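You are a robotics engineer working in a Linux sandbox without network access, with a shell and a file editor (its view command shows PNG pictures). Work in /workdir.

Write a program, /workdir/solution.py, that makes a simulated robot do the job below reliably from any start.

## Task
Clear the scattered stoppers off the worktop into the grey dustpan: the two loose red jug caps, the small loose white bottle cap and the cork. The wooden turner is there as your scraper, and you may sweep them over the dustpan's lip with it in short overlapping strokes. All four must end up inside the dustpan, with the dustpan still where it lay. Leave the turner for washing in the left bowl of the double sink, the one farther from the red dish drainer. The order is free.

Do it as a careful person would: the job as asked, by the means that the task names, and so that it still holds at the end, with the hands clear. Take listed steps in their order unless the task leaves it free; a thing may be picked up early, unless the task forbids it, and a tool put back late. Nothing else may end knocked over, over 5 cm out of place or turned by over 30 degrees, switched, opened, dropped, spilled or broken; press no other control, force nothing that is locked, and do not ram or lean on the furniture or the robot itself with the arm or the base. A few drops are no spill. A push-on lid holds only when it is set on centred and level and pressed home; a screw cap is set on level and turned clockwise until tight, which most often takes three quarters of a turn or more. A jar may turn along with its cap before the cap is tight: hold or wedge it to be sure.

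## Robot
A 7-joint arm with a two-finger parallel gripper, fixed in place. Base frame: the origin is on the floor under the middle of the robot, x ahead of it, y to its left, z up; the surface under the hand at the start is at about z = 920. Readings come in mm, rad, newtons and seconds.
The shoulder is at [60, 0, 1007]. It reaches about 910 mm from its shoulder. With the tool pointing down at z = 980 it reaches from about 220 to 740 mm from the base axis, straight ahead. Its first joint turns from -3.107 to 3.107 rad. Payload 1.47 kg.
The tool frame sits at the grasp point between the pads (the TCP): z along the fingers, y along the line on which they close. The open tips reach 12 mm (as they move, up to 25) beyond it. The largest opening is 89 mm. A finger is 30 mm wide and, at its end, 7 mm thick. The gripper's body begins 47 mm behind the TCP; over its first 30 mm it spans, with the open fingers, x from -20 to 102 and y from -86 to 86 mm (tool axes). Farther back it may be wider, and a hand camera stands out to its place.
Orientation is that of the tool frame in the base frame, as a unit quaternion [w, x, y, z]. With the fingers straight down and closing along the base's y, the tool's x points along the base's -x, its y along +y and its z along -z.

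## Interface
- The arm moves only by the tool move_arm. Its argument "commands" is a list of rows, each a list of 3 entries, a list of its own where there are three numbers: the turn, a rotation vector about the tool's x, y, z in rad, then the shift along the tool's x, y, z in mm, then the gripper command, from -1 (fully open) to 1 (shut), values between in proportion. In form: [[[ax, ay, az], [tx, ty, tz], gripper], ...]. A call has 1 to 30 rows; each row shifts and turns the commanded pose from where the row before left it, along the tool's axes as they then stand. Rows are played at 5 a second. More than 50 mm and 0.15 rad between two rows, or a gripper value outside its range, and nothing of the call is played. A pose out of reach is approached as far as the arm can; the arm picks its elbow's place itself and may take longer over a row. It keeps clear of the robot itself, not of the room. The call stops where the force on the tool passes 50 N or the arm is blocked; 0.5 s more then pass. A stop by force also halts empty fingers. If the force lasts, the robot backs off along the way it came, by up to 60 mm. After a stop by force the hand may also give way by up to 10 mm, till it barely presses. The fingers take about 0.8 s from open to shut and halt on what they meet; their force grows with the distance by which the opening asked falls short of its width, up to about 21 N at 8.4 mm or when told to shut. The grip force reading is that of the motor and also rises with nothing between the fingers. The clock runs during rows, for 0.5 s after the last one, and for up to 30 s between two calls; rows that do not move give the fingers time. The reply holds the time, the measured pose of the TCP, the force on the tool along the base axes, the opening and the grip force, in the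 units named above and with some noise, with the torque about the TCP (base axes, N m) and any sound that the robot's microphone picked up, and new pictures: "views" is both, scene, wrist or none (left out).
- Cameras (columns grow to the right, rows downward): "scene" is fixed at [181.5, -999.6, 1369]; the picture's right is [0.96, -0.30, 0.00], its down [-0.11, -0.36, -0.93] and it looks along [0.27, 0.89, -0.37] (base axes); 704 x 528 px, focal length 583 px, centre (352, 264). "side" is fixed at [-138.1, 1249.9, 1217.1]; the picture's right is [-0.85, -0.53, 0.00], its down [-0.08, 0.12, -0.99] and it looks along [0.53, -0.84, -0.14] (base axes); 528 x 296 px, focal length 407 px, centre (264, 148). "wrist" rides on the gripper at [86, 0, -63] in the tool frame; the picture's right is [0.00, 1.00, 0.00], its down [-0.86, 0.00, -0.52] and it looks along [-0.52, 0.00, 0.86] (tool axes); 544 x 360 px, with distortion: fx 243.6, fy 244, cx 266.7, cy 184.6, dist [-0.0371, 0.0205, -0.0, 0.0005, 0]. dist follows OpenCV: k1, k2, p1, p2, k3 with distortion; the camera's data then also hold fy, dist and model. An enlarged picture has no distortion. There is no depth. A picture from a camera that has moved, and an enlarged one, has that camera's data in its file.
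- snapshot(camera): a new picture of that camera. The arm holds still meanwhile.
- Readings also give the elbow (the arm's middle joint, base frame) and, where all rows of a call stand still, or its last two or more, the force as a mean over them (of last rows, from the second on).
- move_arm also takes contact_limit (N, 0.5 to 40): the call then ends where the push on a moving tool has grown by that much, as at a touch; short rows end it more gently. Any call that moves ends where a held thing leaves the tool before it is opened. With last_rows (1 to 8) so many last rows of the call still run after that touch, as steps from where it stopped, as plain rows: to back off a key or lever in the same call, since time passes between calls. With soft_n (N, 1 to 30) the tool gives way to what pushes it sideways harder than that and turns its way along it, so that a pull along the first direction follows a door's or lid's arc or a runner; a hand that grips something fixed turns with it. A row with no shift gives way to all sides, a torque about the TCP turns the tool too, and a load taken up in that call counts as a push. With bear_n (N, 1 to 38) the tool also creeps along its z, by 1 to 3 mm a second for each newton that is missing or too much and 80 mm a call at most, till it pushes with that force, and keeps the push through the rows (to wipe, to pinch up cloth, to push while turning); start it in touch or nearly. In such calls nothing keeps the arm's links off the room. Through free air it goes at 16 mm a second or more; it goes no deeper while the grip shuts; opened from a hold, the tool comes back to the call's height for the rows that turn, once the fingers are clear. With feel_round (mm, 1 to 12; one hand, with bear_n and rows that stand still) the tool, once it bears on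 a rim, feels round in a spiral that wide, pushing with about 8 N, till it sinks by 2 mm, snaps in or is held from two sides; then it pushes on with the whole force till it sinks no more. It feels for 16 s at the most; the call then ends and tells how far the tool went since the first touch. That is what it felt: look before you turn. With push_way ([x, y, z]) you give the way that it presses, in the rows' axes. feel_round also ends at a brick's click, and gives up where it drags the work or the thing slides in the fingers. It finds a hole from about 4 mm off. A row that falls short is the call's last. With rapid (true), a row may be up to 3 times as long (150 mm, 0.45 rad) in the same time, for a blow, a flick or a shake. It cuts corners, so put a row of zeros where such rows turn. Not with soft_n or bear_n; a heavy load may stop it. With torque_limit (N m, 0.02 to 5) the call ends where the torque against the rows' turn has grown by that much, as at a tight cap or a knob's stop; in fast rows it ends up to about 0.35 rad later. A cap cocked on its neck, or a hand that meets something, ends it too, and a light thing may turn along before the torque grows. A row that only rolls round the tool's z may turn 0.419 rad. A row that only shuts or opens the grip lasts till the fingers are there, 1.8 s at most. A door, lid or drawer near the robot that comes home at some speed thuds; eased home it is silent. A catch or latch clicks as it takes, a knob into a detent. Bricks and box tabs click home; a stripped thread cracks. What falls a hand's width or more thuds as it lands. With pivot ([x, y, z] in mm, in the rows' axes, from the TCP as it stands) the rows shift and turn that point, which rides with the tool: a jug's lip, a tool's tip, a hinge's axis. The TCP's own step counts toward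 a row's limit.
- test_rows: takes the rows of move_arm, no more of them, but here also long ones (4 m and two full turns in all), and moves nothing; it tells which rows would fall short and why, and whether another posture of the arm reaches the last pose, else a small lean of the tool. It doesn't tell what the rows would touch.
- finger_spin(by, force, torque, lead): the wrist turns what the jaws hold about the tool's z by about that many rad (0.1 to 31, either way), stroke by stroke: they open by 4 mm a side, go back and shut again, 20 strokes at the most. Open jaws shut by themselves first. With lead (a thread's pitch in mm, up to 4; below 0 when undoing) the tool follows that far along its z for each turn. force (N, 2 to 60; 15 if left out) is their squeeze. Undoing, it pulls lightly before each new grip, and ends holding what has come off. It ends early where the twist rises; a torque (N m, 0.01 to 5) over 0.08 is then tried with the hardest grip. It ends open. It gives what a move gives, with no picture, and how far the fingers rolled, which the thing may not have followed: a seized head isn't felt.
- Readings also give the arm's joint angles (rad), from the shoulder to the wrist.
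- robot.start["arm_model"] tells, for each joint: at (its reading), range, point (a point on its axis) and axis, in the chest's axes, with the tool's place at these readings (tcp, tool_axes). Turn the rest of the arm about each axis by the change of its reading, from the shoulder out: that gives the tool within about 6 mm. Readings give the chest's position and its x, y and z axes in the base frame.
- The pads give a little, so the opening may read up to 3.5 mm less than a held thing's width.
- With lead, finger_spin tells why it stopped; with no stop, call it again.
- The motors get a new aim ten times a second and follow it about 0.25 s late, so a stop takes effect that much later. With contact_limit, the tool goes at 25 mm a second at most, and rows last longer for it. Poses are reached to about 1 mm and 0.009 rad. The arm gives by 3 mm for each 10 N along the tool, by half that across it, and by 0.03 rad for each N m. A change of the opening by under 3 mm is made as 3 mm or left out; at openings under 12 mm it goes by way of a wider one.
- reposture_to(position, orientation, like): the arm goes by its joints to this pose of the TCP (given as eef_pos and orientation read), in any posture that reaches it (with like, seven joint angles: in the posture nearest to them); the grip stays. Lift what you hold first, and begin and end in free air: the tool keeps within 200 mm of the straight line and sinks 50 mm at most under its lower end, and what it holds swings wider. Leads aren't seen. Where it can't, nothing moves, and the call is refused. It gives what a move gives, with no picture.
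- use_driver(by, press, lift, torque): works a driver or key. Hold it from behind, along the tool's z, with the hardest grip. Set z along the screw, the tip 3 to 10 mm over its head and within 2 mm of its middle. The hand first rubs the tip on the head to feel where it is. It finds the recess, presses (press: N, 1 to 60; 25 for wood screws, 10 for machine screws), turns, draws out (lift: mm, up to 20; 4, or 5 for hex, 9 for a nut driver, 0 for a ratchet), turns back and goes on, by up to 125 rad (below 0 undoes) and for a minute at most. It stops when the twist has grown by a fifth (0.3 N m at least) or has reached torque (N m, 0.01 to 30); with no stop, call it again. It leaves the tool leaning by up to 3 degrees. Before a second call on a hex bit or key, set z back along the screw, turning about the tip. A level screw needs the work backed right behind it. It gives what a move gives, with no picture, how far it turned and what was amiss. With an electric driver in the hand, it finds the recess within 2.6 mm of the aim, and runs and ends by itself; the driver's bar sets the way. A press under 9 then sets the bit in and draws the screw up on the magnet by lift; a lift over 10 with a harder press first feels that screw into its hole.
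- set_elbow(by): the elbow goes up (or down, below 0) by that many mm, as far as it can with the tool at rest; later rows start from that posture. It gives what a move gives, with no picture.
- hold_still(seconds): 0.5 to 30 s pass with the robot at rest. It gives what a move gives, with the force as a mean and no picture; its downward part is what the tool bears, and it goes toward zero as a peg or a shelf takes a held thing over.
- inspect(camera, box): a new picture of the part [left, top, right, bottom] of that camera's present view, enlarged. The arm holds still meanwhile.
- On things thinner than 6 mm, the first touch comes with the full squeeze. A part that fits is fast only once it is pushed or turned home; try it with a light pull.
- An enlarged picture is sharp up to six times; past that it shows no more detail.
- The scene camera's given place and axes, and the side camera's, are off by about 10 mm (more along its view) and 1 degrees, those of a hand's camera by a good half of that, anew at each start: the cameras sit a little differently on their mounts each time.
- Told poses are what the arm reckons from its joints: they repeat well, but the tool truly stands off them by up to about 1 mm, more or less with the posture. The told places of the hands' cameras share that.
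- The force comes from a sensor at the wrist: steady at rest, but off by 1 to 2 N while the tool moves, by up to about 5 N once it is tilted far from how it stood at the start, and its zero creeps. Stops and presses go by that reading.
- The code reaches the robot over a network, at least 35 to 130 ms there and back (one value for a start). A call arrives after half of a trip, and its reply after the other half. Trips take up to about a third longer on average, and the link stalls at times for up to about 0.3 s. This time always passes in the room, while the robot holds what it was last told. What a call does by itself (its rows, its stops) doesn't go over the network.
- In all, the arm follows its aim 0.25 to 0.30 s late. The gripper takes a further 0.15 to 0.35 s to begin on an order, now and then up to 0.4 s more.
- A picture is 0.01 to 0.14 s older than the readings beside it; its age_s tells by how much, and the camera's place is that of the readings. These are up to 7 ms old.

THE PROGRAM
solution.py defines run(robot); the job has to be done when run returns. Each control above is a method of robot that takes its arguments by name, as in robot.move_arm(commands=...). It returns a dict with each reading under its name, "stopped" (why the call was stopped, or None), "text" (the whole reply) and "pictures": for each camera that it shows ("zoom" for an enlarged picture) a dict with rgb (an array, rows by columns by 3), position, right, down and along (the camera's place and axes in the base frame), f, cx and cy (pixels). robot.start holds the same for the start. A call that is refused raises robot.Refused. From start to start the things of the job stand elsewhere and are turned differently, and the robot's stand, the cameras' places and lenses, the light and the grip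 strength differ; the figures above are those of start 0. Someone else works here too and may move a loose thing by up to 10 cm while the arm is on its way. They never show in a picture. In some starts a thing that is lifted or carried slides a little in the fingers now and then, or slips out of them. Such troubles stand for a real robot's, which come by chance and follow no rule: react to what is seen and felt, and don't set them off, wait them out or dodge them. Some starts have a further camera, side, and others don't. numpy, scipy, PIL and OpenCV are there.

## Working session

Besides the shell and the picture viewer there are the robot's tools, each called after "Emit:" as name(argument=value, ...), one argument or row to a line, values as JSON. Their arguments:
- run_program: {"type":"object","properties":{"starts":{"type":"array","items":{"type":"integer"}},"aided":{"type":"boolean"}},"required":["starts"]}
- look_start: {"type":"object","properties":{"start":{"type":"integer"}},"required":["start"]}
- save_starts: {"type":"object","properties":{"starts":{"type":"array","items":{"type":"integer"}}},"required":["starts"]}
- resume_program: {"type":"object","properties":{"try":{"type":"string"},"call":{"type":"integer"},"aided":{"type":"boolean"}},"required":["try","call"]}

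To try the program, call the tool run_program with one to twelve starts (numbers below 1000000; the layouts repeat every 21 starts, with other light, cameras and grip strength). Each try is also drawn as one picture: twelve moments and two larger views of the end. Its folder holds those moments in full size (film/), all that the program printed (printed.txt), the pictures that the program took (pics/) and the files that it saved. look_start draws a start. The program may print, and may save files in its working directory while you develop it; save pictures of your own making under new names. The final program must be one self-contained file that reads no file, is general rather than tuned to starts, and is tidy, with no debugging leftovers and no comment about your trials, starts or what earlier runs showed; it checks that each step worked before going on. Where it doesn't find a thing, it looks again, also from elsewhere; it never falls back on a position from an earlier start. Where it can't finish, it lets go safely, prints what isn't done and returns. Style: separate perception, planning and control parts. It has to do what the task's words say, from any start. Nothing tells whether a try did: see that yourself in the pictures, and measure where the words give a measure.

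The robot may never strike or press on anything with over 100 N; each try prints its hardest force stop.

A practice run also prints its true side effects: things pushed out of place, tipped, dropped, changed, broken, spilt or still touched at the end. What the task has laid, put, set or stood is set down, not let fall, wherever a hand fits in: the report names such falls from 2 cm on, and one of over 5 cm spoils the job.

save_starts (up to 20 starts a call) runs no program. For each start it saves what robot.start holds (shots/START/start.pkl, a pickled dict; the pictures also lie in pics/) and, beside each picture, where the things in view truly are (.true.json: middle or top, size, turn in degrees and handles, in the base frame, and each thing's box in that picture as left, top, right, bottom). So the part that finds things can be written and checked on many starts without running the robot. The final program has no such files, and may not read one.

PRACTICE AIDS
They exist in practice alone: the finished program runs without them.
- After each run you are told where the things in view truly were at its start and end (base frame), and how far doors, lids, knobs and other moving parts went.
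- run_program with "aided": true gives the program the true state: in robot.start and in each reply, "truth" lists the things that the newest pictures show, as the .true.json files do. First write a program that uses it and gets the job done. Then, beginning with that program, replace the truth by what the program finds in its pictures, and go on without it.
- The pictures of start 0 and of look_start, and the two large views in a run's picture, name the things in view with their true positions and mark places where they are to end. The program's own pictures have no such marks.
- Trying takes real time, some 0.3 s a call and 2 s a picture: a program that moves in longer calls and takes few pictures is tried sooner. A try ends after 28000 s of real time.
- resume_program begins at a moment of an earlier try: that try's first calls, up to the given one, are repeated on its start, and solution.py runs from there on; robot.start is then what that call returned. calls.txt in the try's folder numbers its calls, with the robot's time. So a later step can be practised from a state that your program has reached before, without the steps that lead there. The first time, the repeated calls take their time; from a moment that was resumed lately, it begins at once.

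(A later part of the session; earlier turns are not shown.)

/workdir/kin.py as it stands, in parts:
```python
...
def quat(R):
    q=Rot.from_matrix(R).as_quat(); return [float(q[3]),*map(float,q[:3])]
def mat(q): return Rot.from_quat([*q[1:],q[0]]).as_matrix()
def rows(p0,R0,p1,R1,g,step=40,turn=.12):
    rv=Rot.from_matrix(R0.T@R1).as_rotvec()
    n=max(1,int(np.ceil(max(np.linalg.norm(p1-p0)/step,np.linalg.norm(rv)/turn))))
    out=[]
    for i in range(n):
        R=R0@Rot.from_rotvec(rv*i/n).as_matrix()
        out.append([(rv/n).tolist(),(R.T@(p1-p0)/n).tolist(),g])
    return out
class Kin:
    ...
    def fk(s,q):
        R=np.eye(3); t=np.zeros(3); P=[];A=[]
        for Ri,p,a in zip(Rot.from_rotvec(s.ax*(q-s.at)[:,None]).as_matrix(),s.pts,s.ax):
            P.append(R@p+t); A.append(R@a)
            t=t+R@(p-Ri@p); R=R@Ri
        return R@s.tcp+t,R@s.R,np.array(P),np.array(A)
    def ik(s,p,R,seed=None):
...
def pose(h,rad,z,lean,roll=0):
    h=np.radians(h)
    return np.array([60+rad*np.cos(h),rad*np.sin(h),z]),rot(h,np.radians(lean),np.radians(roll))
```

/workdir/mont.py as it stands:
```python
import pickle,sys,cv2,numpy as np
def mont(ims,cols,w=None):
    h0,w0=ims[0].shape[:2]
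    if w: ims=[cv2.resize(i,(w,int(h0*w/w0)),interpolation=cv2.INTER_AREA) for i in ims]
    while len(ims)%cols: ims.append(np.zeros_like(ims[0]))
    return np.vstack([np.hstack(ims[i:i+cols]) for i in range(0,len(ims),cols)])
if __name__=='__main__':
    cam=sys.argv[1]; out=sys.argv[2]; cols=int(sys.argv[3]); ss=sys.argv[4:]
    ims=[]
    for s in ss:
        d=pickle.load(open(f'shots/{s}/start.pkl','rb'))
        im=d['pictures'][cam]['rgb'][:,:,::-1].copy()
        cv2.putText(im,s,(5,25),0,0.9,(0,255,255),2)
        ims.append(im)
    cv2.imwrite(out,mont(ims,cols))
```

View /workdir/v/a.png

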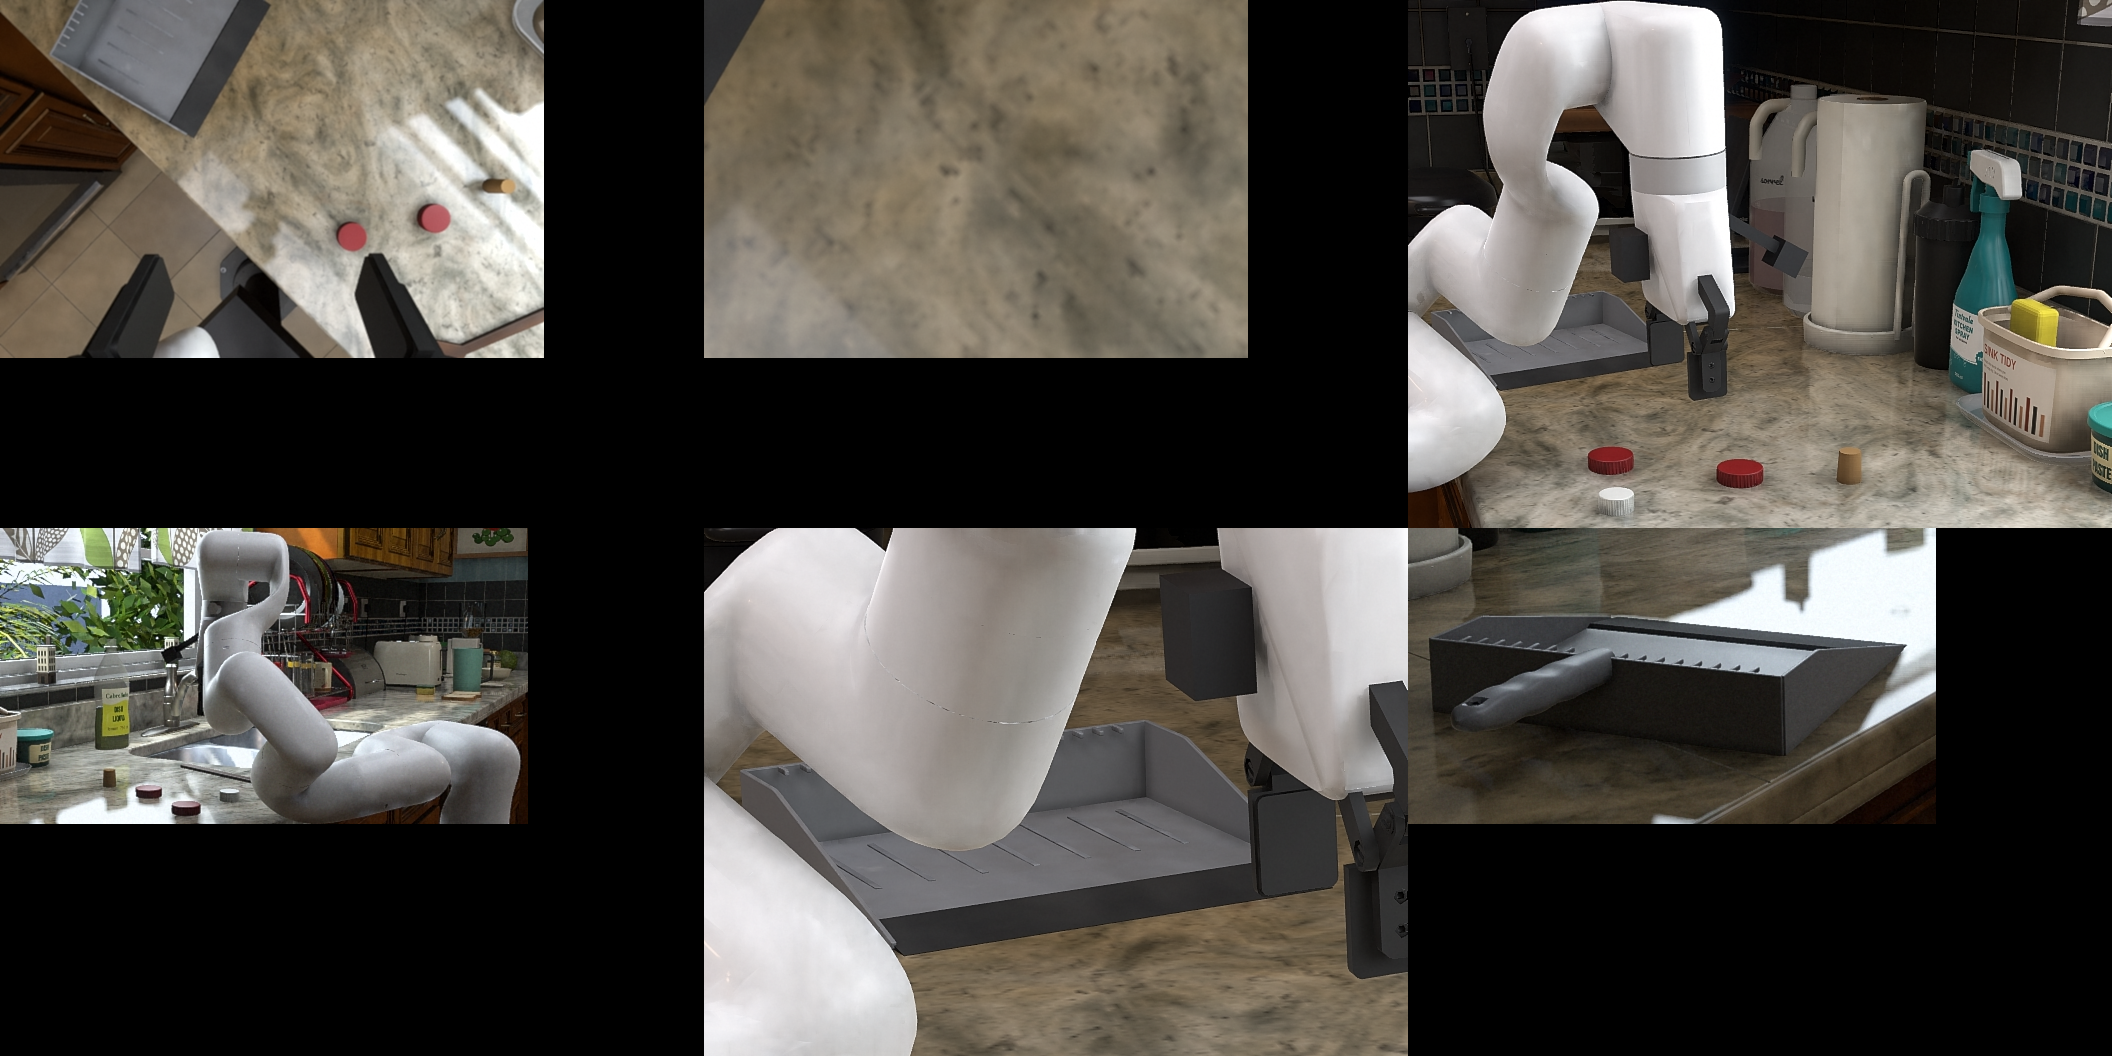

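```bash
cd /workdir; cat kin.py > solution.py; cat >> solution.py <<'E'
def run(robot):
    np.set_printoptions(precision=3,suppress=True,linewidth=150)
    log={'start':robot.start}
    r=robot.start; K=Kin(r)
    T={}
    def note(x):
        for o in x.get('truth',[]):
            k=o['name']
            if k=='lid': k='lid%d_%d'%(o['size'][0],o['centre'][1])
            T[k]=o
    note(r)
    def swing(p,R):
        nonlocal r
        q0=np.array(r['joint angles']); q1=K.ik(p,R)
        n=int(np.ceil(np.abs(q1-q0).max()/1.2))
        for i in range(1,n+1):
            q=q0+(q1-q0)*i/n
            a,b=K.fk(q)[:2]
            t=time.time()
            r=robot.reposture_to(position=a.tolist(),orientation=quat(b),like=q.tolist())
            print('swing',r['t'],q,np.array(r['joint angles'])-q,np.array(r['eef_pos'])-a,r['stopped'],round(time.time()-t,1))
    def snap(name):
        t=time.time()
        x=robot.snapshot(camera='wrist'); note(x)
        x['pose']=r; log[name]=x
        print(name,x['text'][:200].replace('\n','|'),round(time.time()-t,1))
    def go(p,R,g=-1,**k):
        nonlocal r
        t=time.time()
        r=robot.move_arm(commands=rows(np.array(r['eef_pos']),mat(r['orientation']),p,R,g),**k)
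        print('rows',r['t'],np.array(r['eef_pos'])-p,r['joint angles'],r['stopped'],round(time.time()-t,1))
    p0=np.array(r['eef_pos']); h0=np.degrees(np.arctan2(p0[1],p0[0]-60))
    hs=[-70,-40,-10,20,50,80,110]
    if h0>20: hs=hs[::-1]
    swing(*pose(h0,380,1280,45))
    for h in hs:
        swing(*pose(h,380,1280,45)); snap('s%d'%h)
    def polar(c): return np.degrees(np.arctan2(c[1],c[0]-60)),np.hypot(c[0]-60,c[1])
    o=T['dustpan']; a=np.radians(o['yaw']); h,d=polar(np.array(o['centre'][:2])+60*np.array([np.cos(a),np.sin(a)]))
    swing(*pose(h,380,1230,40))
    go(*pose(h,min(d-60,640),1170,40),views='wrist'); log['pan']=r
    go(*pose(h,380,1230,40))
    h,d=polar(T['left sink bowl']['top'])
    swing(*pose(h,380,1230,35))
    go(*pose(h,min(d-60,540),1200,35),views='wrist'); log['sink']=r
    go(*pose(h,380,1230,35))
    for k,o in list(T.items()):
        if k in('bottle cork','wooden turner') or k.startswith('lid32'):
            h,d=polar(o['centre'])
            swing(*pose(h,380,1200,30))
            go(*pose(h,max(330,min(d-40,560)),1070 if k!='wooden turner' else 1130,30),views='wrist'); log[k[:5]]=r
            go(*pose(h,380,1200,30))
    log['T']=T
    pickle.dump(log,open('log.pkl','wb'))
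E
python3 - <<'E'
from kin import *
np.set_printoptions(precision=2,suppress=True,linewidth=150)
for s in range(21):
    d=pickle.load(open(f'shots/{s}/start.pkl','rb')); K=Kin(d)
    p0=np.array(d['eef_pos']); h0=np.degrees(np.arctan2(p0[1],p0[0]-60))
    q0=np.array(d['joint angles']); q1=K.ik(*pose(h0,380,1280,45))
    P=np.array([K.fk(q0+(q1-q0)*t)[0] for t in np.linspace(0,1,20)])
    print(s,P[:,2].min().round(),P[:,2].max().round(),np.hypot(P[:,0]-60,P[:,1]).max().round(),end=' | ')
E
```

```text
0 1278.0 1283.0 380.0 | 1 1229.0 1280.0 398.0 | 2 1280.0 1299.0 380.0 | 3 1244.0 1280.0 380.0 | 4 1280.0 1304.0 380.0 | 5 1205.0 1280.0 438.0 | 6 1280.0 1289.0 380.0 | 7 1279.0 1286.0 380.0 | 8 1269.0 1285.0 380.0 | 9 1227.0 1280.0 381.0 | 10 1200.0 1280.0 416.0 | 11 1214.0 1280.0 384.0 | 12 1252.0 1280.0 380.0 | 13 1246.0 1280.0 390.0 | 14 1175.0 1280.0 468.0 | 15 1259.0 1280.0 380.0 | 16 1264.0 1280.0 384.0 | 17 1280.0 1313.0 380.0 | 18 1280.0 1302.0 380.0 | 19 1228.0 1280.0 380.0 | 20 1238.0 1280.0 380.0 | 
```

Emit:
run_program(
  starts=[0],
  aided=true,
)

```text
start 0: the program crashed; ended at 2 s after 2 calls; force stops 0; side effects: none; picture: runs/005_start0/film.png
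truly, at the start (base frame, mm): lid middle [440.0, 200.0, 927.0], turned -90.0 degrees; dustpan middle [450.0, 680.0, 952.0], turned -76.0 degrees; lid middle [550.0, 130.0, 927.0], turned -90.0 degrees; lid middle [420.0, 90.0, 928.0], turned -90.0 degrees; bottle cork middle [650.0, 100.0, 935.0], turned -175.0 degrees; wooden turner middle [486.0, -73.0, 923.0], turned 69.0 degrees; left sink bowl top [643.0, -379.0, 705.0], turned -90.0 degrees
truly, at the end (base frame, mm): lid middle [440.0, 200.0, 927.0], turned -90.0 degrees; dustpan middle [450.0, 680.0, 952.0], turned -76.0 degrees; lid middle [550.0, 130.0, 927.0], turned -90.0 degrees; lid middle [420.0, 90.0, 928.0], turned -90.0 degrees; bottle cork middle [650.0, 100.0, 935.0], turned -175.0 degrees; wooden turner middle [486.0, -73.0, 923.0], turned 69.0 degrees; left sink bowl top [643.0, -379.0, 705.0], turned -90.0 degrees
swing 2.0 [-1.077 -0.689  0.268  1.808  0.179  1.58   1.074] [ 0.033  0.008 -0.011 -0.002 -0.02   0.     0.017] [ 0.184 -0.316 -0.525] None 3.4
Traceback (most recent call last):
  File "solution.py", line 85, in run
    swing(*pose(h0,380,1280,45))
    ~~~~~^^^^^^^^^^^^^^^^^^^^^^^
  File "solution.py", line 70, in swing
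    r=robot.reposture_to(position=a.tolist(),orientation=quat(b),like=q.tolist())
Refused: it found no way there; nothing moved
```

```bash
cd /workdir; python3 - <<'E'
from kin import *
np.set_printoptions(precision=2,suppress=True,linewidth=150)
def hit(s,cam,u,v,z):
    c=pickle.load(open(f'shots/{s}/start.pkl','rb'))['pictures'][cam]
    d=c['along']+c['right']*(u-c['cx'])/c['f']+c['down']*(v-c['cy'])/c['f']
    return c['position']+d*(z-c['position'][2])/d[2]
print('pole',hit(0,'scene',45,368,740),hit(8,'scene',1320-704,405,740),hit(9,'scene',1933-1408,250,740),'base',hit(8,'scene',1265-704,312,740))
print('edge',hit(0,'wrist',200,105,920),hit(0,'wrist',400,104,920))
d=pickle.load(open(f'shots/0/start.pkl','rb')); K=Kin(d)
for a in [(0,480,1280,40),(0,450,1280,35),(0,450,1300,35),(0,500,1300,45),(0,430,1280,30),(0,480,1200,30),(0,450,1200,20),(0,400,1100,0),(0,350,1100,0),(0,340,1040,0),(0,450,1100,15)]:
    q=K.ik(*pose(*a)); print(a,q, None if q is None else K.fk(q)[2][[3,5,6]][:,[0,2]].round().tolist())
E
```

```text
pole [-108.69  140.39  740.  ] [-103.11  162.6   740.  ] [-105.74  155.83  740.  ] base [ 55.14  -1.78 740.  ]
edge [ 306.26 -237.83  920.  ] [304.37  99.62 920.  ]
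(0, 480, 1280, 40) [-0.   -0.4   0.    1.84 -0.    1.01 -0.  ] [[-6.0, 1297.0], [323.0, 1420.0], [444.0, 1395.0]]
(0, 450, 1280, 35) [-0.   -0.43  0.    1.8  -0.    1.16 -0.  ] [[-15.0, 1295.0], [306.0, 1438.0], [424.0, 1402.0]]
(0, 450, 1300, 35) [-0.   -0.4   0.    1.72 -0.    1.21 -0.  ] [[-6.0, 1297.0], [306.0, 1459.0], [424.0, 1423.0]]
(0, 500, 1300, 45) [-0.   -0.37  0.    1.81 -0.    0.92 -0.  ] [[2.0, 1299.0], [332.0, 1421.0], [454.0, 1406.0]]
(0, 430, 1280, 30) [-0.   -0.42  0.    1.74 -0.    1.3  -0.  ] [[-12.0, 1296.0], [301.0, 1456.0], [415.0, 1410.0]]
(0, 480, 1200, 30) [-0.   -0.35  0.    1.93 -0.    1.04 -0.  ] [[8.0, 1300.0], [351.0, 1376.0], [465.0, 1330.0]]
(0, 450, 1200, 20) [-0.   -0.32  0.    1.81 -0.    1.3  -0.  ] [[19.0, 1302.0], [354.0, 1406.0], [459.0, 1341.0]]
(0, 400, 1100, 0) [-0.   -0.26  0.    1.93 -0.    1.47 -0.  ] [[35.0, 1304.0], [384.0, 1347.0], [460.0, 1250.0]]
(0, 350, 1100, 0) [-0.   -0.43  0.    2.07 -0.    1.49 -0.  ] [[-14.0, 1295.0], [334.0, 1347.0], [410.0, 1250.0]]
(0, 340, 1040, 0) [-0.   -0.47  0.    2.28 -0.    1.33 -0.  ] [[-27.0, 1292.0], [324.0, 1287.0], [400.0, 1190.0]]
(0, 450, 1100, 15) [-0.   -0.31  0.    2.05 -0.    1.13 -0.  ] [[22.0, 1302.0], [373.0, 1319.0], [471.0, 1245.0]]
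```

```bash
cd /workdir; sed -i 's/380,1280,45/480,1280,40/g; s/380,1230,40/480,1250,40/g; s/380,1230,35/480,1250,35/g; s/380,1200,30/470,1220,30/g' solution.py
python3 - <<'E'
s=open('/workdir/solution.py').read()
s=s.replace("go(*pose(h,max(330,min(d-40,560)),1070 if k!='wooden turner' else 1130,30),views='wrist')","rr=max(380,min(d,560)); go(*pose(h,rr,1070 if k!='wooden turner' else 1130,np.interp(rr,[380,560],[5,30])),views='wrist')")
s=s.replace("min(d-60,640),1170","max(500,min(d-60,640)),1170")
open('/workdir/solution.py','w').write(s)
E
```

```text
(no output)
```

Emit:
run_program(
  starts=[0],
  aided=true,
)

```text
start 0: the program ran to its end; ended at 49 s after 32 calls; force stops 0; side effects: none; picture: runs/006_start0/film.png
truly, at the start (base frame, mm): lid middle [440.0, 200.0, 927.0], turned -90.0 degrees; dustpan middle [450.0, 680.0, 952.0], turned -76.0 degrees; lid middle [550.0, 130.0, 927.0], turned -90.0 degrees; lid middle [420.0, 90.0, 928.0], turned -90.0 degrees; bottle cork middle [650.0, 100.0, 935.0], turned -175.0 degrees; wooden turner middle [486.0, -73.0, 923.0], turned 69.0 degrees; left sink bowl top [643.0, -379.0, 705.0], turned -90.0 degrees
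truly, at the end (base frame, mm): lid middle [440.0, 200.0, 927.0], turned -90.0 degrees; dustpan middle [450.0, 680.0, 952.0], turned -76.0 degrees; lid middle [550.0, 130.0, 927.0], turned -90.0 degrees; lid middle [420.0, 90.0, 928.0], turned -90.0 degrees; bottle cork middle [650.0, 100.0, 935.0], turned -175.0 degrees; wooden turner middle [486.0, -73.0, 923.0], turned 69.0 degrees; left sink bowl top [643.0, -379.0, 705.0], turned -90.0 degrees; dish liquid bottle middle [873.0, -237.0, 1044.0], turned -107.0 degrees
truly, parts that move: cutlery cupboard left drawer slides from 0 (shut) to 420 (open) mm: 0 at the start, 0 to 0 on the way, 0 at the end; tap spout turns from 0 (shut) to 80 (open) degrees: 0 at the start, 0 to 0 on the way, 0 at the end; cutlery cupboard right drawer slides from 0 (shut) to 420 (open) mm: 0 at the start, 0 to 0 on the way, 0 at the end; spray bottle trigger turns from 0 (shut) to 20 (open) degrees: -0 at the start, -0 to -0 on the way, -0 at the end
1   0.002  0.003] [-0.468 -0.056 -0.433] None 2.1
s-10 taken 1.2
swing 11.9 [ 0.349 -0.401  0.     1.837 -0.     1.007 -0.   ] [-0.017 -0.     0.01   0.001  0.009 -0.002 -0.007] [-0.015 -1.056  0.167] None 2.9
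s20 taken 1.6
swing 13.5 [ 0.872 -0.401  0.     1.837  0.     1.007 -0.   ] [-0.024 -0.004  0.019  0.006  0.009 -0.002 -0.005] [-1.013 -0.471 -0.533] None 2.0
s50 taken 1.5
swing 15.8 [ 1.396 -0.401  0.     1.837  0.     1.007 -0.   ] [-0.049 -0.     0.033 -0.001  0.024  0.002 -0.019] [ 0.956 -0.768  0.367] None 2.7
s80 taken 1.1
swing 17.5 [ 1.92  -0.401  0.     1.837  0.     1.007 -0.   ] [-0.066 -0.002  0.049 -0.001  0.028  0.004 -0.021] [ 0.356 -1.015  0.367] None 2.1
s110 taken 1.6
swing 19.4 [ 0.994 -0.432  0.     1.952  0.     0.924 -0.   ] [-0.027  0.001  0.016 -0.002  0.016  0.001 -0.016] [ 1.726 -0.62   0.259] None 2.6
rows 21.9 [-2.009  0.337  0.8  ] [0.949, 0.065, 0.049, 1.686, -0.01, 0.693, 0.009] None 4.0
rows 24.3 [ 0.143  1.653 -1.2  ] [0.932, -0.428, 0.049, 1.951, 0.035, 0.922, -0.023] None 3.3
swing 26.0 [ 0.178 -0.4    0.025  1.9    0.017  0.988 -0.011] [ 0.004 -0.    -0.006  0.001  0.006 -0.    -0.006] [ 0.126 -0.253 -0.062] None 3.5
swing 27.7 [-0.576 -0.372  0.     1.848 -0.     1.054  0.   ] [ 0.021 -0.    -0.016  0.002 -0.009 -0.     0.01 ] [-0.014  0.103 -0.304] None 2.6
rows 28.8 [0.158 0.921 0.3  ] [-0.55, -0.213, -0.021, 1.85, -0.01, 0.895, 0.01] None 2.7
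rows 30.6 [ 0.363 -1.581 -1.   ] [-0.543, -0.372, -0.028, 1.854, -0.009, 1.044, -0.002] None 2.3
swing 33.2 [ 0.245 -0.37   0.     1.885 -0.     1.103 -0.   ] [-0.015  0.002  0.01  -0.002  0.002  0.002  0.   ] [ 0.066 -0.583 -0.027] None 3.8
rows 35.6 [ 0.246  0.536 -0.1  ] [0.229, -0.405, 0.014, 2.162, 0.009, 1.299, -0.009] None 4.4
rows 38.1 [-0.967 -0.692 -0.2  ] [0.22, -0.374, 0.017, 1.89, 0.01, 1.1, -0.003] None 2.9
swing 39.0 [ 0.168 -0.37   0.     1.885 -0.     1.103 -0.   ] [ 0.017 -0.    -0.014  0.002 -0.005 -0.003  0.003] [ 0.243 -0.035 -0.027] None 2.2
rows 40.6 [-0.226 -0.781 -0.4  ] [0.182, -0.096, -0.014, 2.056, -0.003, 0.658, 0.0] None 3.1
rows 43.1 [ 0.309 -0.241  0.4  ] [0.176, -0.368, -0.005, 1.881, -0.007, 1.105, 0.002] None 2.9
swing 45.1 [-0.17  -0.37   0.     1.885 -0.     1.103  0.   ] [ 0.008 -0.    -0.003  0.002 -0.002 -0.002 -0.   ] [ 0.086  0.677 -0.527] None 3.5
rows 47.1 [ 0.  -0.7  1.1] [-0.162, -0.316, -0.003, 1.953, -0.007, 1.29, 0.007] None 3.5
rows 48.5 [-0.148 -0.917 -0.1  ] [-0.161, -0.368, -0.009, 1.881, -0.003, 1.105, 0.007] None 1.9
```

```bash
cd /workdir; cat > showlog.py <<'E'
import sys,pickle,cv2,numpy as np
from mont import mont
L=pickle.load(open(sys.argv[1]+'/log.pkl','rb'))
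ims=[]
for k,r in L.items():
    if k in('T','start'): continue
    im=r['pictures']['wrist']['rgb'][:,:,::-1].copy(); cv2.putText(im,k,(5,25),0,0.8,(0,255,255),2); ims.append(im)
cv2.imwrite('v/a.png',mont(ims,3))
E
python3 showlog.py runs/006_start0; sed -i 's/^def run(robot):/def run(robot):\n    import sys; sys.stdout=open("out.txt","w")/' solution.py
```

```text
(no output)
```

View /workdir/v/a.png

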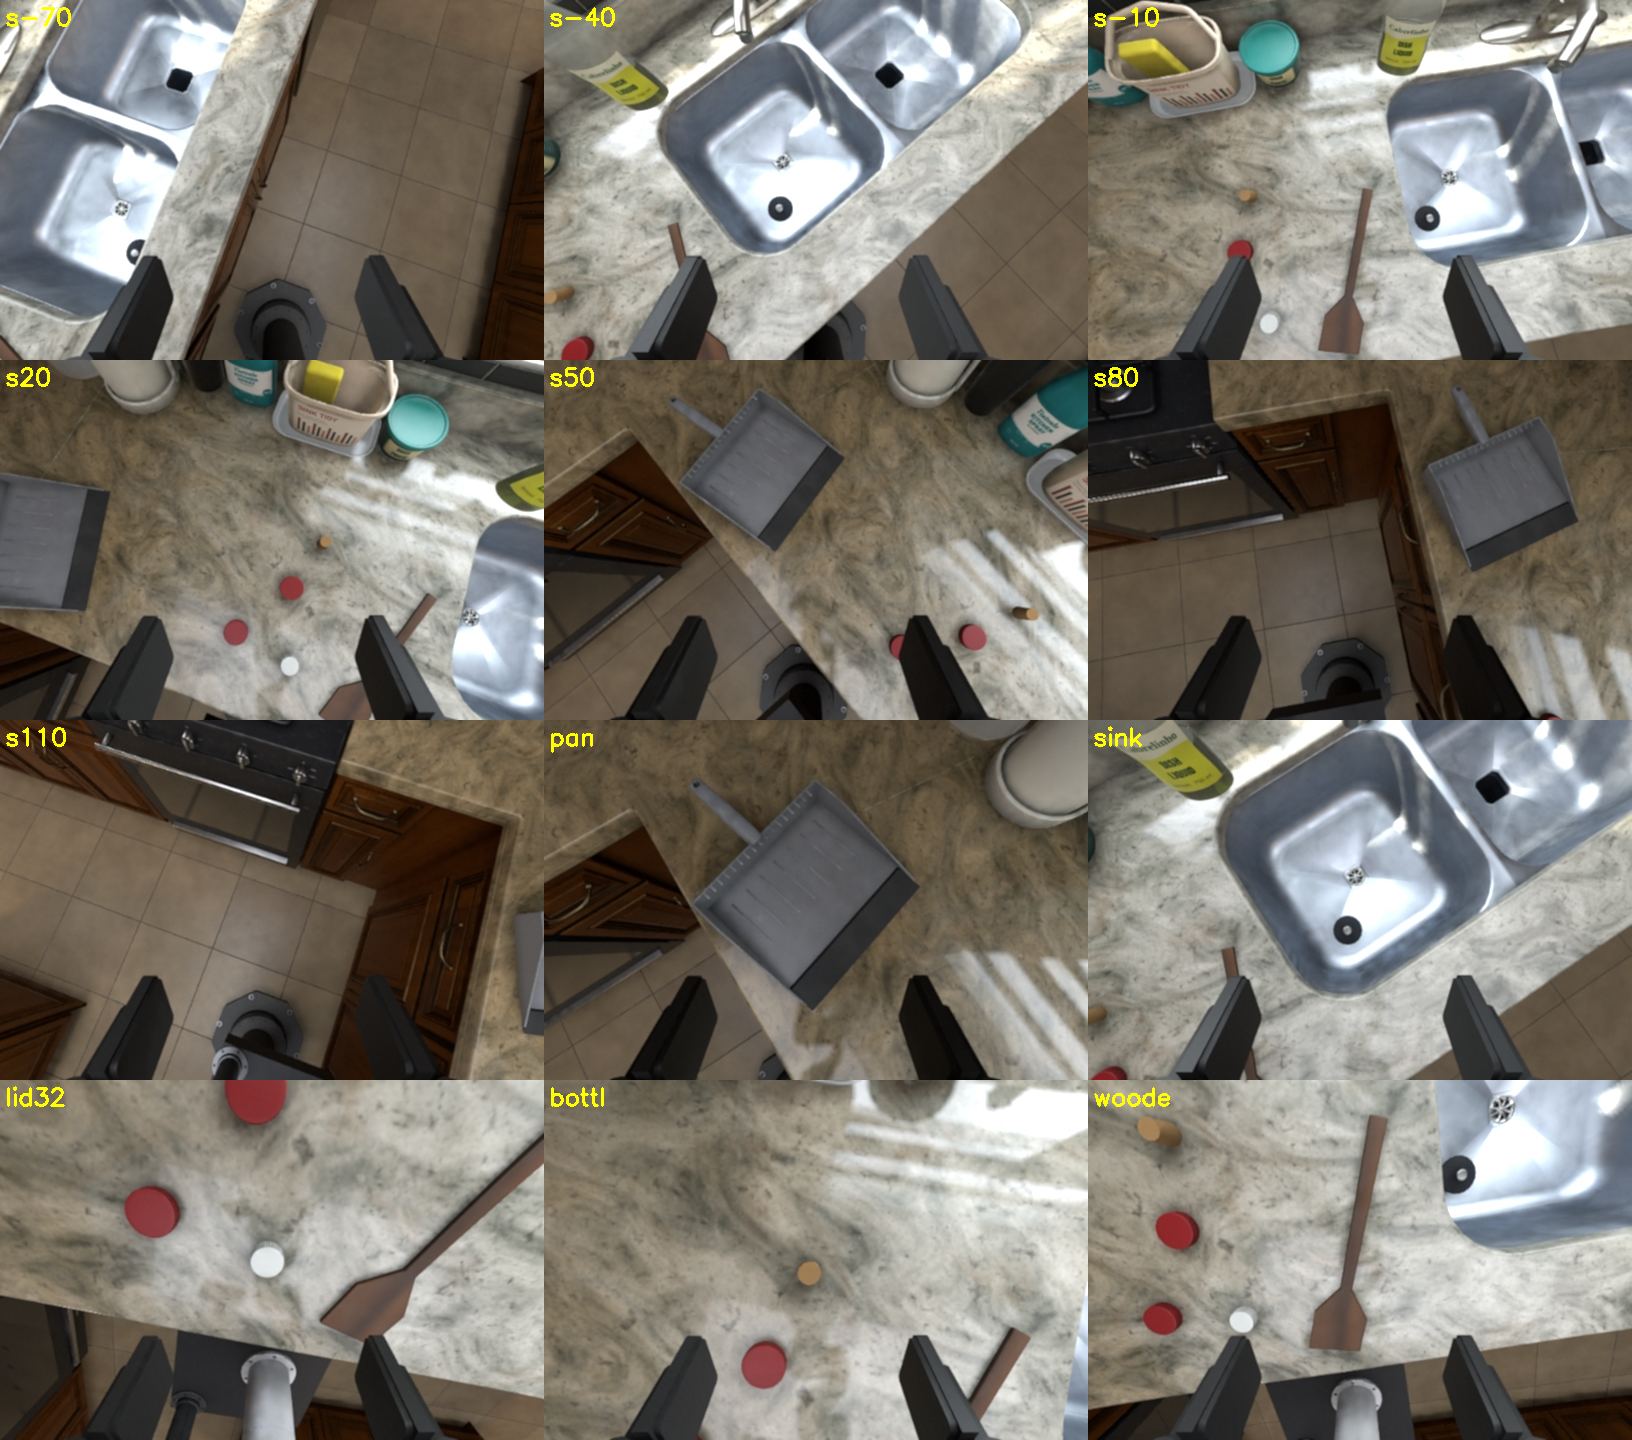

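Emit:
run_program(
  starts=[1,2,3,4,5,6,7,8,9,10],
  aided=true,
)

```text
start 1: the program ran to its end; ended at 52 s after 34 calls; force stops 0; side effects: none; picture: runs/007_start1/film.png
truly, at the start (base frame, mm): lid middle [134.0, 488.0, 927.0], turned -45.0 degrees; dustpan middle [15.0, 728.0, 952.0], turned 30.0 degrees; lid middle [261.0, 516.0, 927.0], turned -45.0 degrees; lid middle [198.0, 396.0, 928.0], turned -45.0 degrees; bottle cork middle [66.0, 466.0, 935.0], turned -44.0 degrees; wooden turner middle [498.0, 448.0, 923.0], turned 114.0 degrees; left sink bowl top [687.0, 222.0, 705.0], turned -45.0 degrees
truly, at the end (base frame, mm): lid middle [134.0, 488.0, 927.0], turned -45.0 degrees; dustpan middle [15.0, 728.0, 952.0], turned 30.0 degrees; lid middle [261.0, 516.0, 927.0], turned -45.0 degrees; lid middle [198.0, 396.0, 928.0], turned -45.0 degrees; bottle cork middle [66.0, 466.0, 935.0], turned -44.0 degrees; wooden turner middle [498.0, 448.0, 923.0], turned 114.0 degrees; left sink bowl top [687.0, 222.0, 705.0], turned -45.0 degrees; dish liquid bottle middle [743.0, 514.0, 1044.0], turned -120.0 degrees
truly, parts that move: tap spout turns from 0 (shut) to 80 (open) degrees: 0 at the start, 0 to 0 on the way, 0 at the end

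start 2: the program ran to its end; ended at 46 s after 34 calls; force stops 0; side effects: none; picture: runs/007_start2/film.png
truly, at the start (base frame, mm): lid middle [440.0, 200.0, 927.0], turned -90.0 degrees; dustpan middle [517.0, 556.0, 952.0], turned 152.0 degrees; lid middle [550.0, 130.0, 927.0], turned -90.0 degrees; lid middle [420.0, 90.0, 928.0], turned -90.0 degrees; bottle cork middle [549.0, 62.0, 935.0], turned -163.0 degrees; wooden turner middle [529.0, -64.0, 923.0], turned -116.0 degrees; left sink bowl top [642.0, -379.0, 705.0], turned -90.0 degrees
truly, at the end (base frame, mm): lid middle [440.0, 200.0, 927.0], turned -90.0 degrees; dustpan middle [517.0, 556.0, 952.0], turned 152.0 degrees; lid middle [550.0, 130.0, 927.0], turned -90.0 degrees; lid middle [420.0, 90.0, 928.0], turned -90.0 degrees; bottle cork middle [549.0, 62.0, 935.0], turned -163.0 degrees; wooden turner middle [529.0, -64.0, 923.0], turned -116.0 degrees; left sink bowl top [642.0, -379.0, 705.0], turned -90.0 degrees; dish liquid bottle middle [741.0, 48.0, 1044.0], turned -179.0 degrees
truly, parts that move: cutlery cupboard left drawer slides from 0 (shut) to 420 (open) mm: 0 at the start, 0 to 0 on the way, 0 at the end; tap spout turns from 0 (shut) to 80 (open) degrees: 0 at the start, 0 to 0 on the way, 0 at the end; cutlery cupboard right drawer slides from 0 (shut) to 420 (open) mm: 0 at the start, 0 to 0 on the way, 0 at the end

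start 3: the program ran to its end; ended at 51 s after 34 calls; force stops 0; side effects: none; picture: runs/007_start3/film.png
truly, at the start (base frame, mm): lid middle [523.0, -99.0, 927.0], turned -135.0 degrees; dustpan middle [775.0, 156.0, 952.0], turned -147.0 degrees; lid middle [552.0, -226.0, 927.0], turned -135.0 degrees; lid middle [431.0, -163.0, 928.0], turned -135.0 degrees; bottle cork middle [497.0, -184.0, 935.0], turned 139.0 degrees; wooden turner middle [538.0, -398.0, 923.0], turned -38.0 degrees; left sink bowl top [257.0, -651.0, 705.0], turned -135.0 degrees
truly, at the end (base frame, mm): lid middle [523.0, -99.0, 927.0], turned -135.0 degrees; dustpan middle [775.0, 156.0, 952.0], turned -147.0 degrees; lid middle [552.0, -226.0, 927.0], turned -135.0 degrees; lid middle [431.0, -163.0, 928.0], turned -135.0 degrees; bottle cork middle [497.0, -184.0, 935.0], turned 139.0 degrees; wooden turner middle [538.0, -398.0, 923.0], turned -38.0 degrees; left sink bowl top [257.0, -651.0, 705.0], turned -135.0 degrees
truly, parts that move: tap spout turns from 0 (shut) to 80 (open) degrees: 0 at the start, 0 to 0 on the way, 0 at the end; cutlery cupboard right drawer slides from 0 (shut) to 420 (open) mm: 0 at the start, 0 to 0 on the way, 0 at the end

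start 4: the program ran to its end; ended at 49 s after 32 calls; force stops 0; side effects: none; picture: runs/007_start4/film.png
truly, at the start (base frame, mm): lid middle [390.0, 200.0, 927.0], turned -90.0 degrees; dustpan middle [476.0, 460.0, 952.0], turned -25.0 degrees; lid middle [500.0, 130.0, 927.0], turned -90.0 degrees; lid middle [370.0, 90.0, 928.0], turned -90.0 degrees; bottle cork middle [491.0, 246.0, 935.0], turned -178.0 degrees; wooden turner middle [531.0, -76.0, 923.0], turned -70.0 degrees; left sink bowl top [592.0, -379.0, 705.0], turned -90.0 degrees
truly, at the end (base frame, mm): lid middle [390.0, 200.0, 927.0], turned -90.0 degrees; dustpan middle [476.0, 460.0, 952.0], turned -25.0 degrees; lid middle [500.0, 130.0, 927.0], turned -90.0 degrees; lid middle [370.0, 90.0, 928.0], turned -90.0 degrees; bottle cork middle [491.0, 246.0, 935.0], turned -178.0 degrees; wooden turner middle [531.0, -76.0, 923.0], turned -70.0 degrees; left sink bowl top [592.0, -379.0, 705.0], turned -90.0 degrees; dish liquid bottle middle [791.0, -186.0, 1044.0], turned -176.0 degrees; lid middle [865.0, 12.0, 982.0], turned -90.0 degrees; dish paste tub middle [865.0, 12.0, 952.0], turned -90.0 degrees
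truly, parts that move: spray bottle trigger turns from 0 (shut) to 20 (open) degrees: -0 at the start, -0 to -0 on the way, -0 at the end; tap spout turns from 0 (shut) to 80 (open) degrees: 0 at the start, 0 to 0 on the way, 0 at the end; cutlery cupboard right drawer slides from 0 (shut) to 420 (open) mm: 0 at the start, 0 to 0 on the way, 0 at the end

start 5: the program ran to its end; ended at 53 s after 34 calls; force stops 0; side effects: none; picture: runs/007_start5/film.png
truly, at the start (base frame, mm): lid middle [170.0, 453.0, 927.0], turned -45.0 degrees; dustpan middle [27.0, 718.0, 952.0], turned 141.0 degrees; lid middle [297.0, 481.0, 927.0], turned -45.0 degrees; lid middle [233.0, 361.0, 928.0], turned -45.0 degrees; bottle cork middle [402.0, 557.0, 935.0], turned 87.0 degrees; wooden turner middle [460.0, 375.0, 923.0], turned -54.0 degrees; left sink bowl top [722.0, 187.0, 705.0], turned -45.0 degrees; cutlery cupboard right drawer middle [235.0, 499.0, 765.0], slid to 0.0 (shut 0.0, open 420.0)
truly, at the end (base frame, mm): lid middle [170.0, 453.0, 927.0], turned -45.0 degrees; dustpan middle [27.0, 718.0, 952.0], turned 141.0 degrees; lid middle [297.0, 481.0, 927.0], turned -45.0 degrees; lid middle [233.0, 361.0, 928.0], turned -45.0 degrees; bottle cork middle [402.0, 557.0, 935.0], turned 87.0 degrees; wooden turner middle [460.0, 375.0, 923.0], turned -54.0 degrees; left sink bowl top [722.0, 187.0, 705.0], turned -45.0 degrees
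truly, parts that move: cutlery cupboard right drawer slides from 0 (shut) to 420 (open) mm: 0 at the start, 0 to 0 on the way, 0 at the end; tap spout turns from 0 (shut) to 80 (open) degrees: 0 at the start, 0 to 0 on the way, 0 at the end

start 6: the program crashed; ended at 7 s after 4 calls; force stops 0; side effects: none; picture: runs/007_start6/film.png
truly, at the start (base frame, mm): lid middle [170.0, 453.0, 927.0], turned -45.0 degrees; dustpan middle [89.0, 770.0, 952.0], turned -44.0 degrees; lid middle [297.0, 481.0, 927.0], turned -45.0 degrees; lid middle [233.0, 361.0, 928.0], turned -45.0 degrees; bottle cork middle [389.0, 656.0, 935.0], turned 124.0 degrees; wooden turner middle [254.0, 218.0, 923.0], turned 41.0 degrees; left sink bowl top [722.0, 187.0, 705.0], turned -45.0 degrees
truly, at the end (base frame, mm): lid middle [170.0, 453.0, 927.0], turned -45.0 degrees; dustpan middle [89.0, 770.0, 952.0], turned -44.0 degrees; lid middle [297.0, 481.0, 927.0], turned -45.0 degrees; lid middle [233.0, 361.0, 928.0], turned -45.0 degrees; bottle cork middle [389.0, 656.0, 935.0], turned 124.0 degrees; wooden turner middle [254.0, 218.0, 923.0], turned 41.0 degrees; left sink bowl top [722.0, 187.0, 705.0], turned -45.0 degrees
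Traceback (most recent call last):
  File "solution.py", line 88, in run
    swing(*pose(h,480,1280,40)); snap('s%d'%h)
    ~~~~~^^^^^^^^^^^^^^^^^^^^^^
  File "solution.py", line 71, in swing
    r=robot.reposture_to(position=a.tolist(),orientation=quat(b),like=q.tolist())
Refused: it found no way there; nothing moved

start 7: the program ran to its end; ended at 52 s after 34 calls; force stops 0; side effects: none; picture: runs/007_start7/film.png
truly, at the start (base frame, mm): lid middle [170.0, 453.0, 927.0], turned -45.0 degrees; dustpan middle [12.0, 728.0, 952.0], turned -104.0 degrees; lid middle [297.0, 481.0, 927.0], turned -45.0 degrees; lid middle [233.0, 361.0, 928.0], turned -45.0 degrees; bottle cork middle [105.0, 491.0, 935.0], turned 105.0 degrees; wooden turner middle [541.0, 448.0, 923.0], turned 134.0 degrees; left sink bowl top [722.0, 187.0, 705.0], turned -45.0 degrees
truly, at the end (base frame, mm): lid middle [170.0, 453.0, 927.0], turned -45.0 degrees; dustpan middle [12.0, 728.0, 952.0], turned -104.0 degrees; lid middle [297.0, 481.0, 927.0], turned -45.0 degrees; lid middle [233.0, 361.0, 928.0], turned -45.0 degrees; bottle cork middle [105.0, 491.0, 935.0], turned 105.0 degrees; wooden turner middle [541.0, 448.0, 923.0], turned 134.0 degrees; left sink bowl top [722.0, 187.0, 705.0], turned -45.0 degrees
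truly, parts that move: tap spout turns from 0 (shut) to 80 (open) degrees: 0 at the start, 0 to 0 on the way, 0 at the end; cutlery cupboard right drawer slides from 0 (shut) to 420 (open) mm: 0 at the start, 0 to 0 on the way, 0 at the end

start 8: the program crashed; ended at 15 s after 15 calls; force stops 0; side effects: none; picture: runs/007_start8/film.png
truly, at the start (base frame, mm): lid middle [440.0, 200.0, 927.0], turned -90.0 degrees; dustpan middle [466.0, 490.0, 952.0], turned -178.0 degrees; lid middle [550.0, 130.0, 927.0], turned -90.0 degrees; lid middle [420.0, 90.0, 928.0], turned -90.0 degrees; bottle cork middle [695.0, 430.0, 935.0], turned 84.0 degrees; wooden turner middle [694.0, -69.0, 923.0], turned 164.0 degrees; left sink bowl top [643.0, -379.0, 705.0], turned -90.0 degrees
truly, at the end (base frame, mm): lid middle [440.0, 200.0, 927.0], turned -90.0 degrees; dustpan middle [466.0, 490.0, 952.0], turned -178.0 degrees; lid middle [550.0, 130.0, 927.0], turned -90.0 degrees; lid middle [420.0, 90.0, 928.0], turned -90.0 degrees; bottle cork middle [695.0, 430.0, 935.0], turned 84.0 degrees; wooden turner middle [694.0, -69.0, 923.0], turned 164.0 degrees
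Traceback (most recent call last):
  File "solution.py", line 88, in run
    swing(*pose(h,480,1280,40)); snap('s%d'%h)
    ~~~~~^^^^^^^^^^^^^^^^^^^^^^
  File "solution.py", line 71, in swing
    r=robot.reposture_to(position=a.tolist(),orientation=quat(b),like=q.tolist())
Refused: it found no way there; nothing moved

start 9: the program crashed; ended at 5 s after 3 calls; force stops 0; side effects: none; picture: runs/007_start9/film.png
truly, at the start (base frame, mm): lid middle [390.0, 250.0, 927.0], turned -90.0 degrees; dustpan middle [339.0, 559.0, 952.0], turned 90.0 degrees; lid middle [500.0, 180.0, 927.0], turned -90.0 degrees; lid middle [370.0, 140.0, 928.0], turned -90.0 degrees; bottle cork middle [678.0, 72.0, 935.0], turned -47.0 degrees; wooden turner middle [389.0, 55.0, 923.0], turned -95.0 degrees
truly, at the end (base frame, mm): lid middle [390.0, 250.0, 927.0], turned -90.0 degrees; dustpan middle [339.0, 559.0, 952.0], turned 90.0 degrees; lid middle [500.0, 180.0, 927.0], turned -90.0 degrees; lid middle [370.0, 140.0, 928.0], turned -90.0 degrees; bottle cork middle [678.0, 72.0, 935.0], turned -47.0 degrees; wooden turner middle [389.0, 55.0, 923.0], turned -95.0 degrees
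Traceback (most recent call last):
  File "solution.py", line 88, in run
    swing(*pose(h,480,1280,40)); snap('s%d'%h)
    ~~~~~^^^^^^^^^^^^^^^^^^^^^^
  File "solution.py", line 71, in swing
    r=robot.reposture_to(position=a.tolist(),orientation=quat(b),like=q.tolist())
Refused: it found no way there; nothing moved

start 10: the program ran to its end; ended at 56 s after 35 calls; force stops 0; side effects: none; picture: runs/007_start10/film.png
truly, at the start (base frame, mm): lid middle [440.0, 200.0, 927.0], turned -90.0 degrees; dustpan middle [424.0, 518.0, 952.0], turned 91.0 degrees; lid middle [550.0, 130.0, 927.0], turned -90.0 degrees; lid middle [420.0, 90.0, 928.0], turned -90.0 degrees; bottle cork middle [702.0, 395.0, 935.0], turned -7.0 degrees; wooden turner middle [608.0, -105.0, 923.0], turned -129.0 degrees; left sink bowl top [642.0, -379.0, 705.0], turned -90.0 degrees
truly, at the end (base frame, mm): lid middle [440.0, 200.0, 927.0], turned -90.0 degrees; dustpan middle [424.0, 518.0, 952.0], turned 91.0 degrees; lid middle [550.0, 130.0, 927.0], turned -90.0 degrees; lid middle [420.0, 90.0, 928.0], turned -90.0 degrees; bottle cork middle [702.0, 395.0, 935.0], turned -7.0 degrees; wooden turner middle [608.0, -105.0, 923.0], turned -129.0 degrees; left sink bowl top [642.0, -379.0, 705.0], turned -90.0 degrees
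truly, parts that move: cutlery cupboard left drawer slides from 0 (shut) to 420 (open) mm: 0 at the start, 0 to 0 on the way, 0 at the end; tap spout turns from 0 (shut) to 80 (open) degrees: 0 at the start, 0 to 0 on the way, 0 at the end; cutlery cupboard right drawer slides from 0 (shut) to 420 (open) mm: 0 at the start, 0 to 0 on the way, 0 at the end; spray bottle trigger turns from 0 (shut) to 20 (open) degrees: -0 at the start, -0 to -0 on the way, -0 at the end
```

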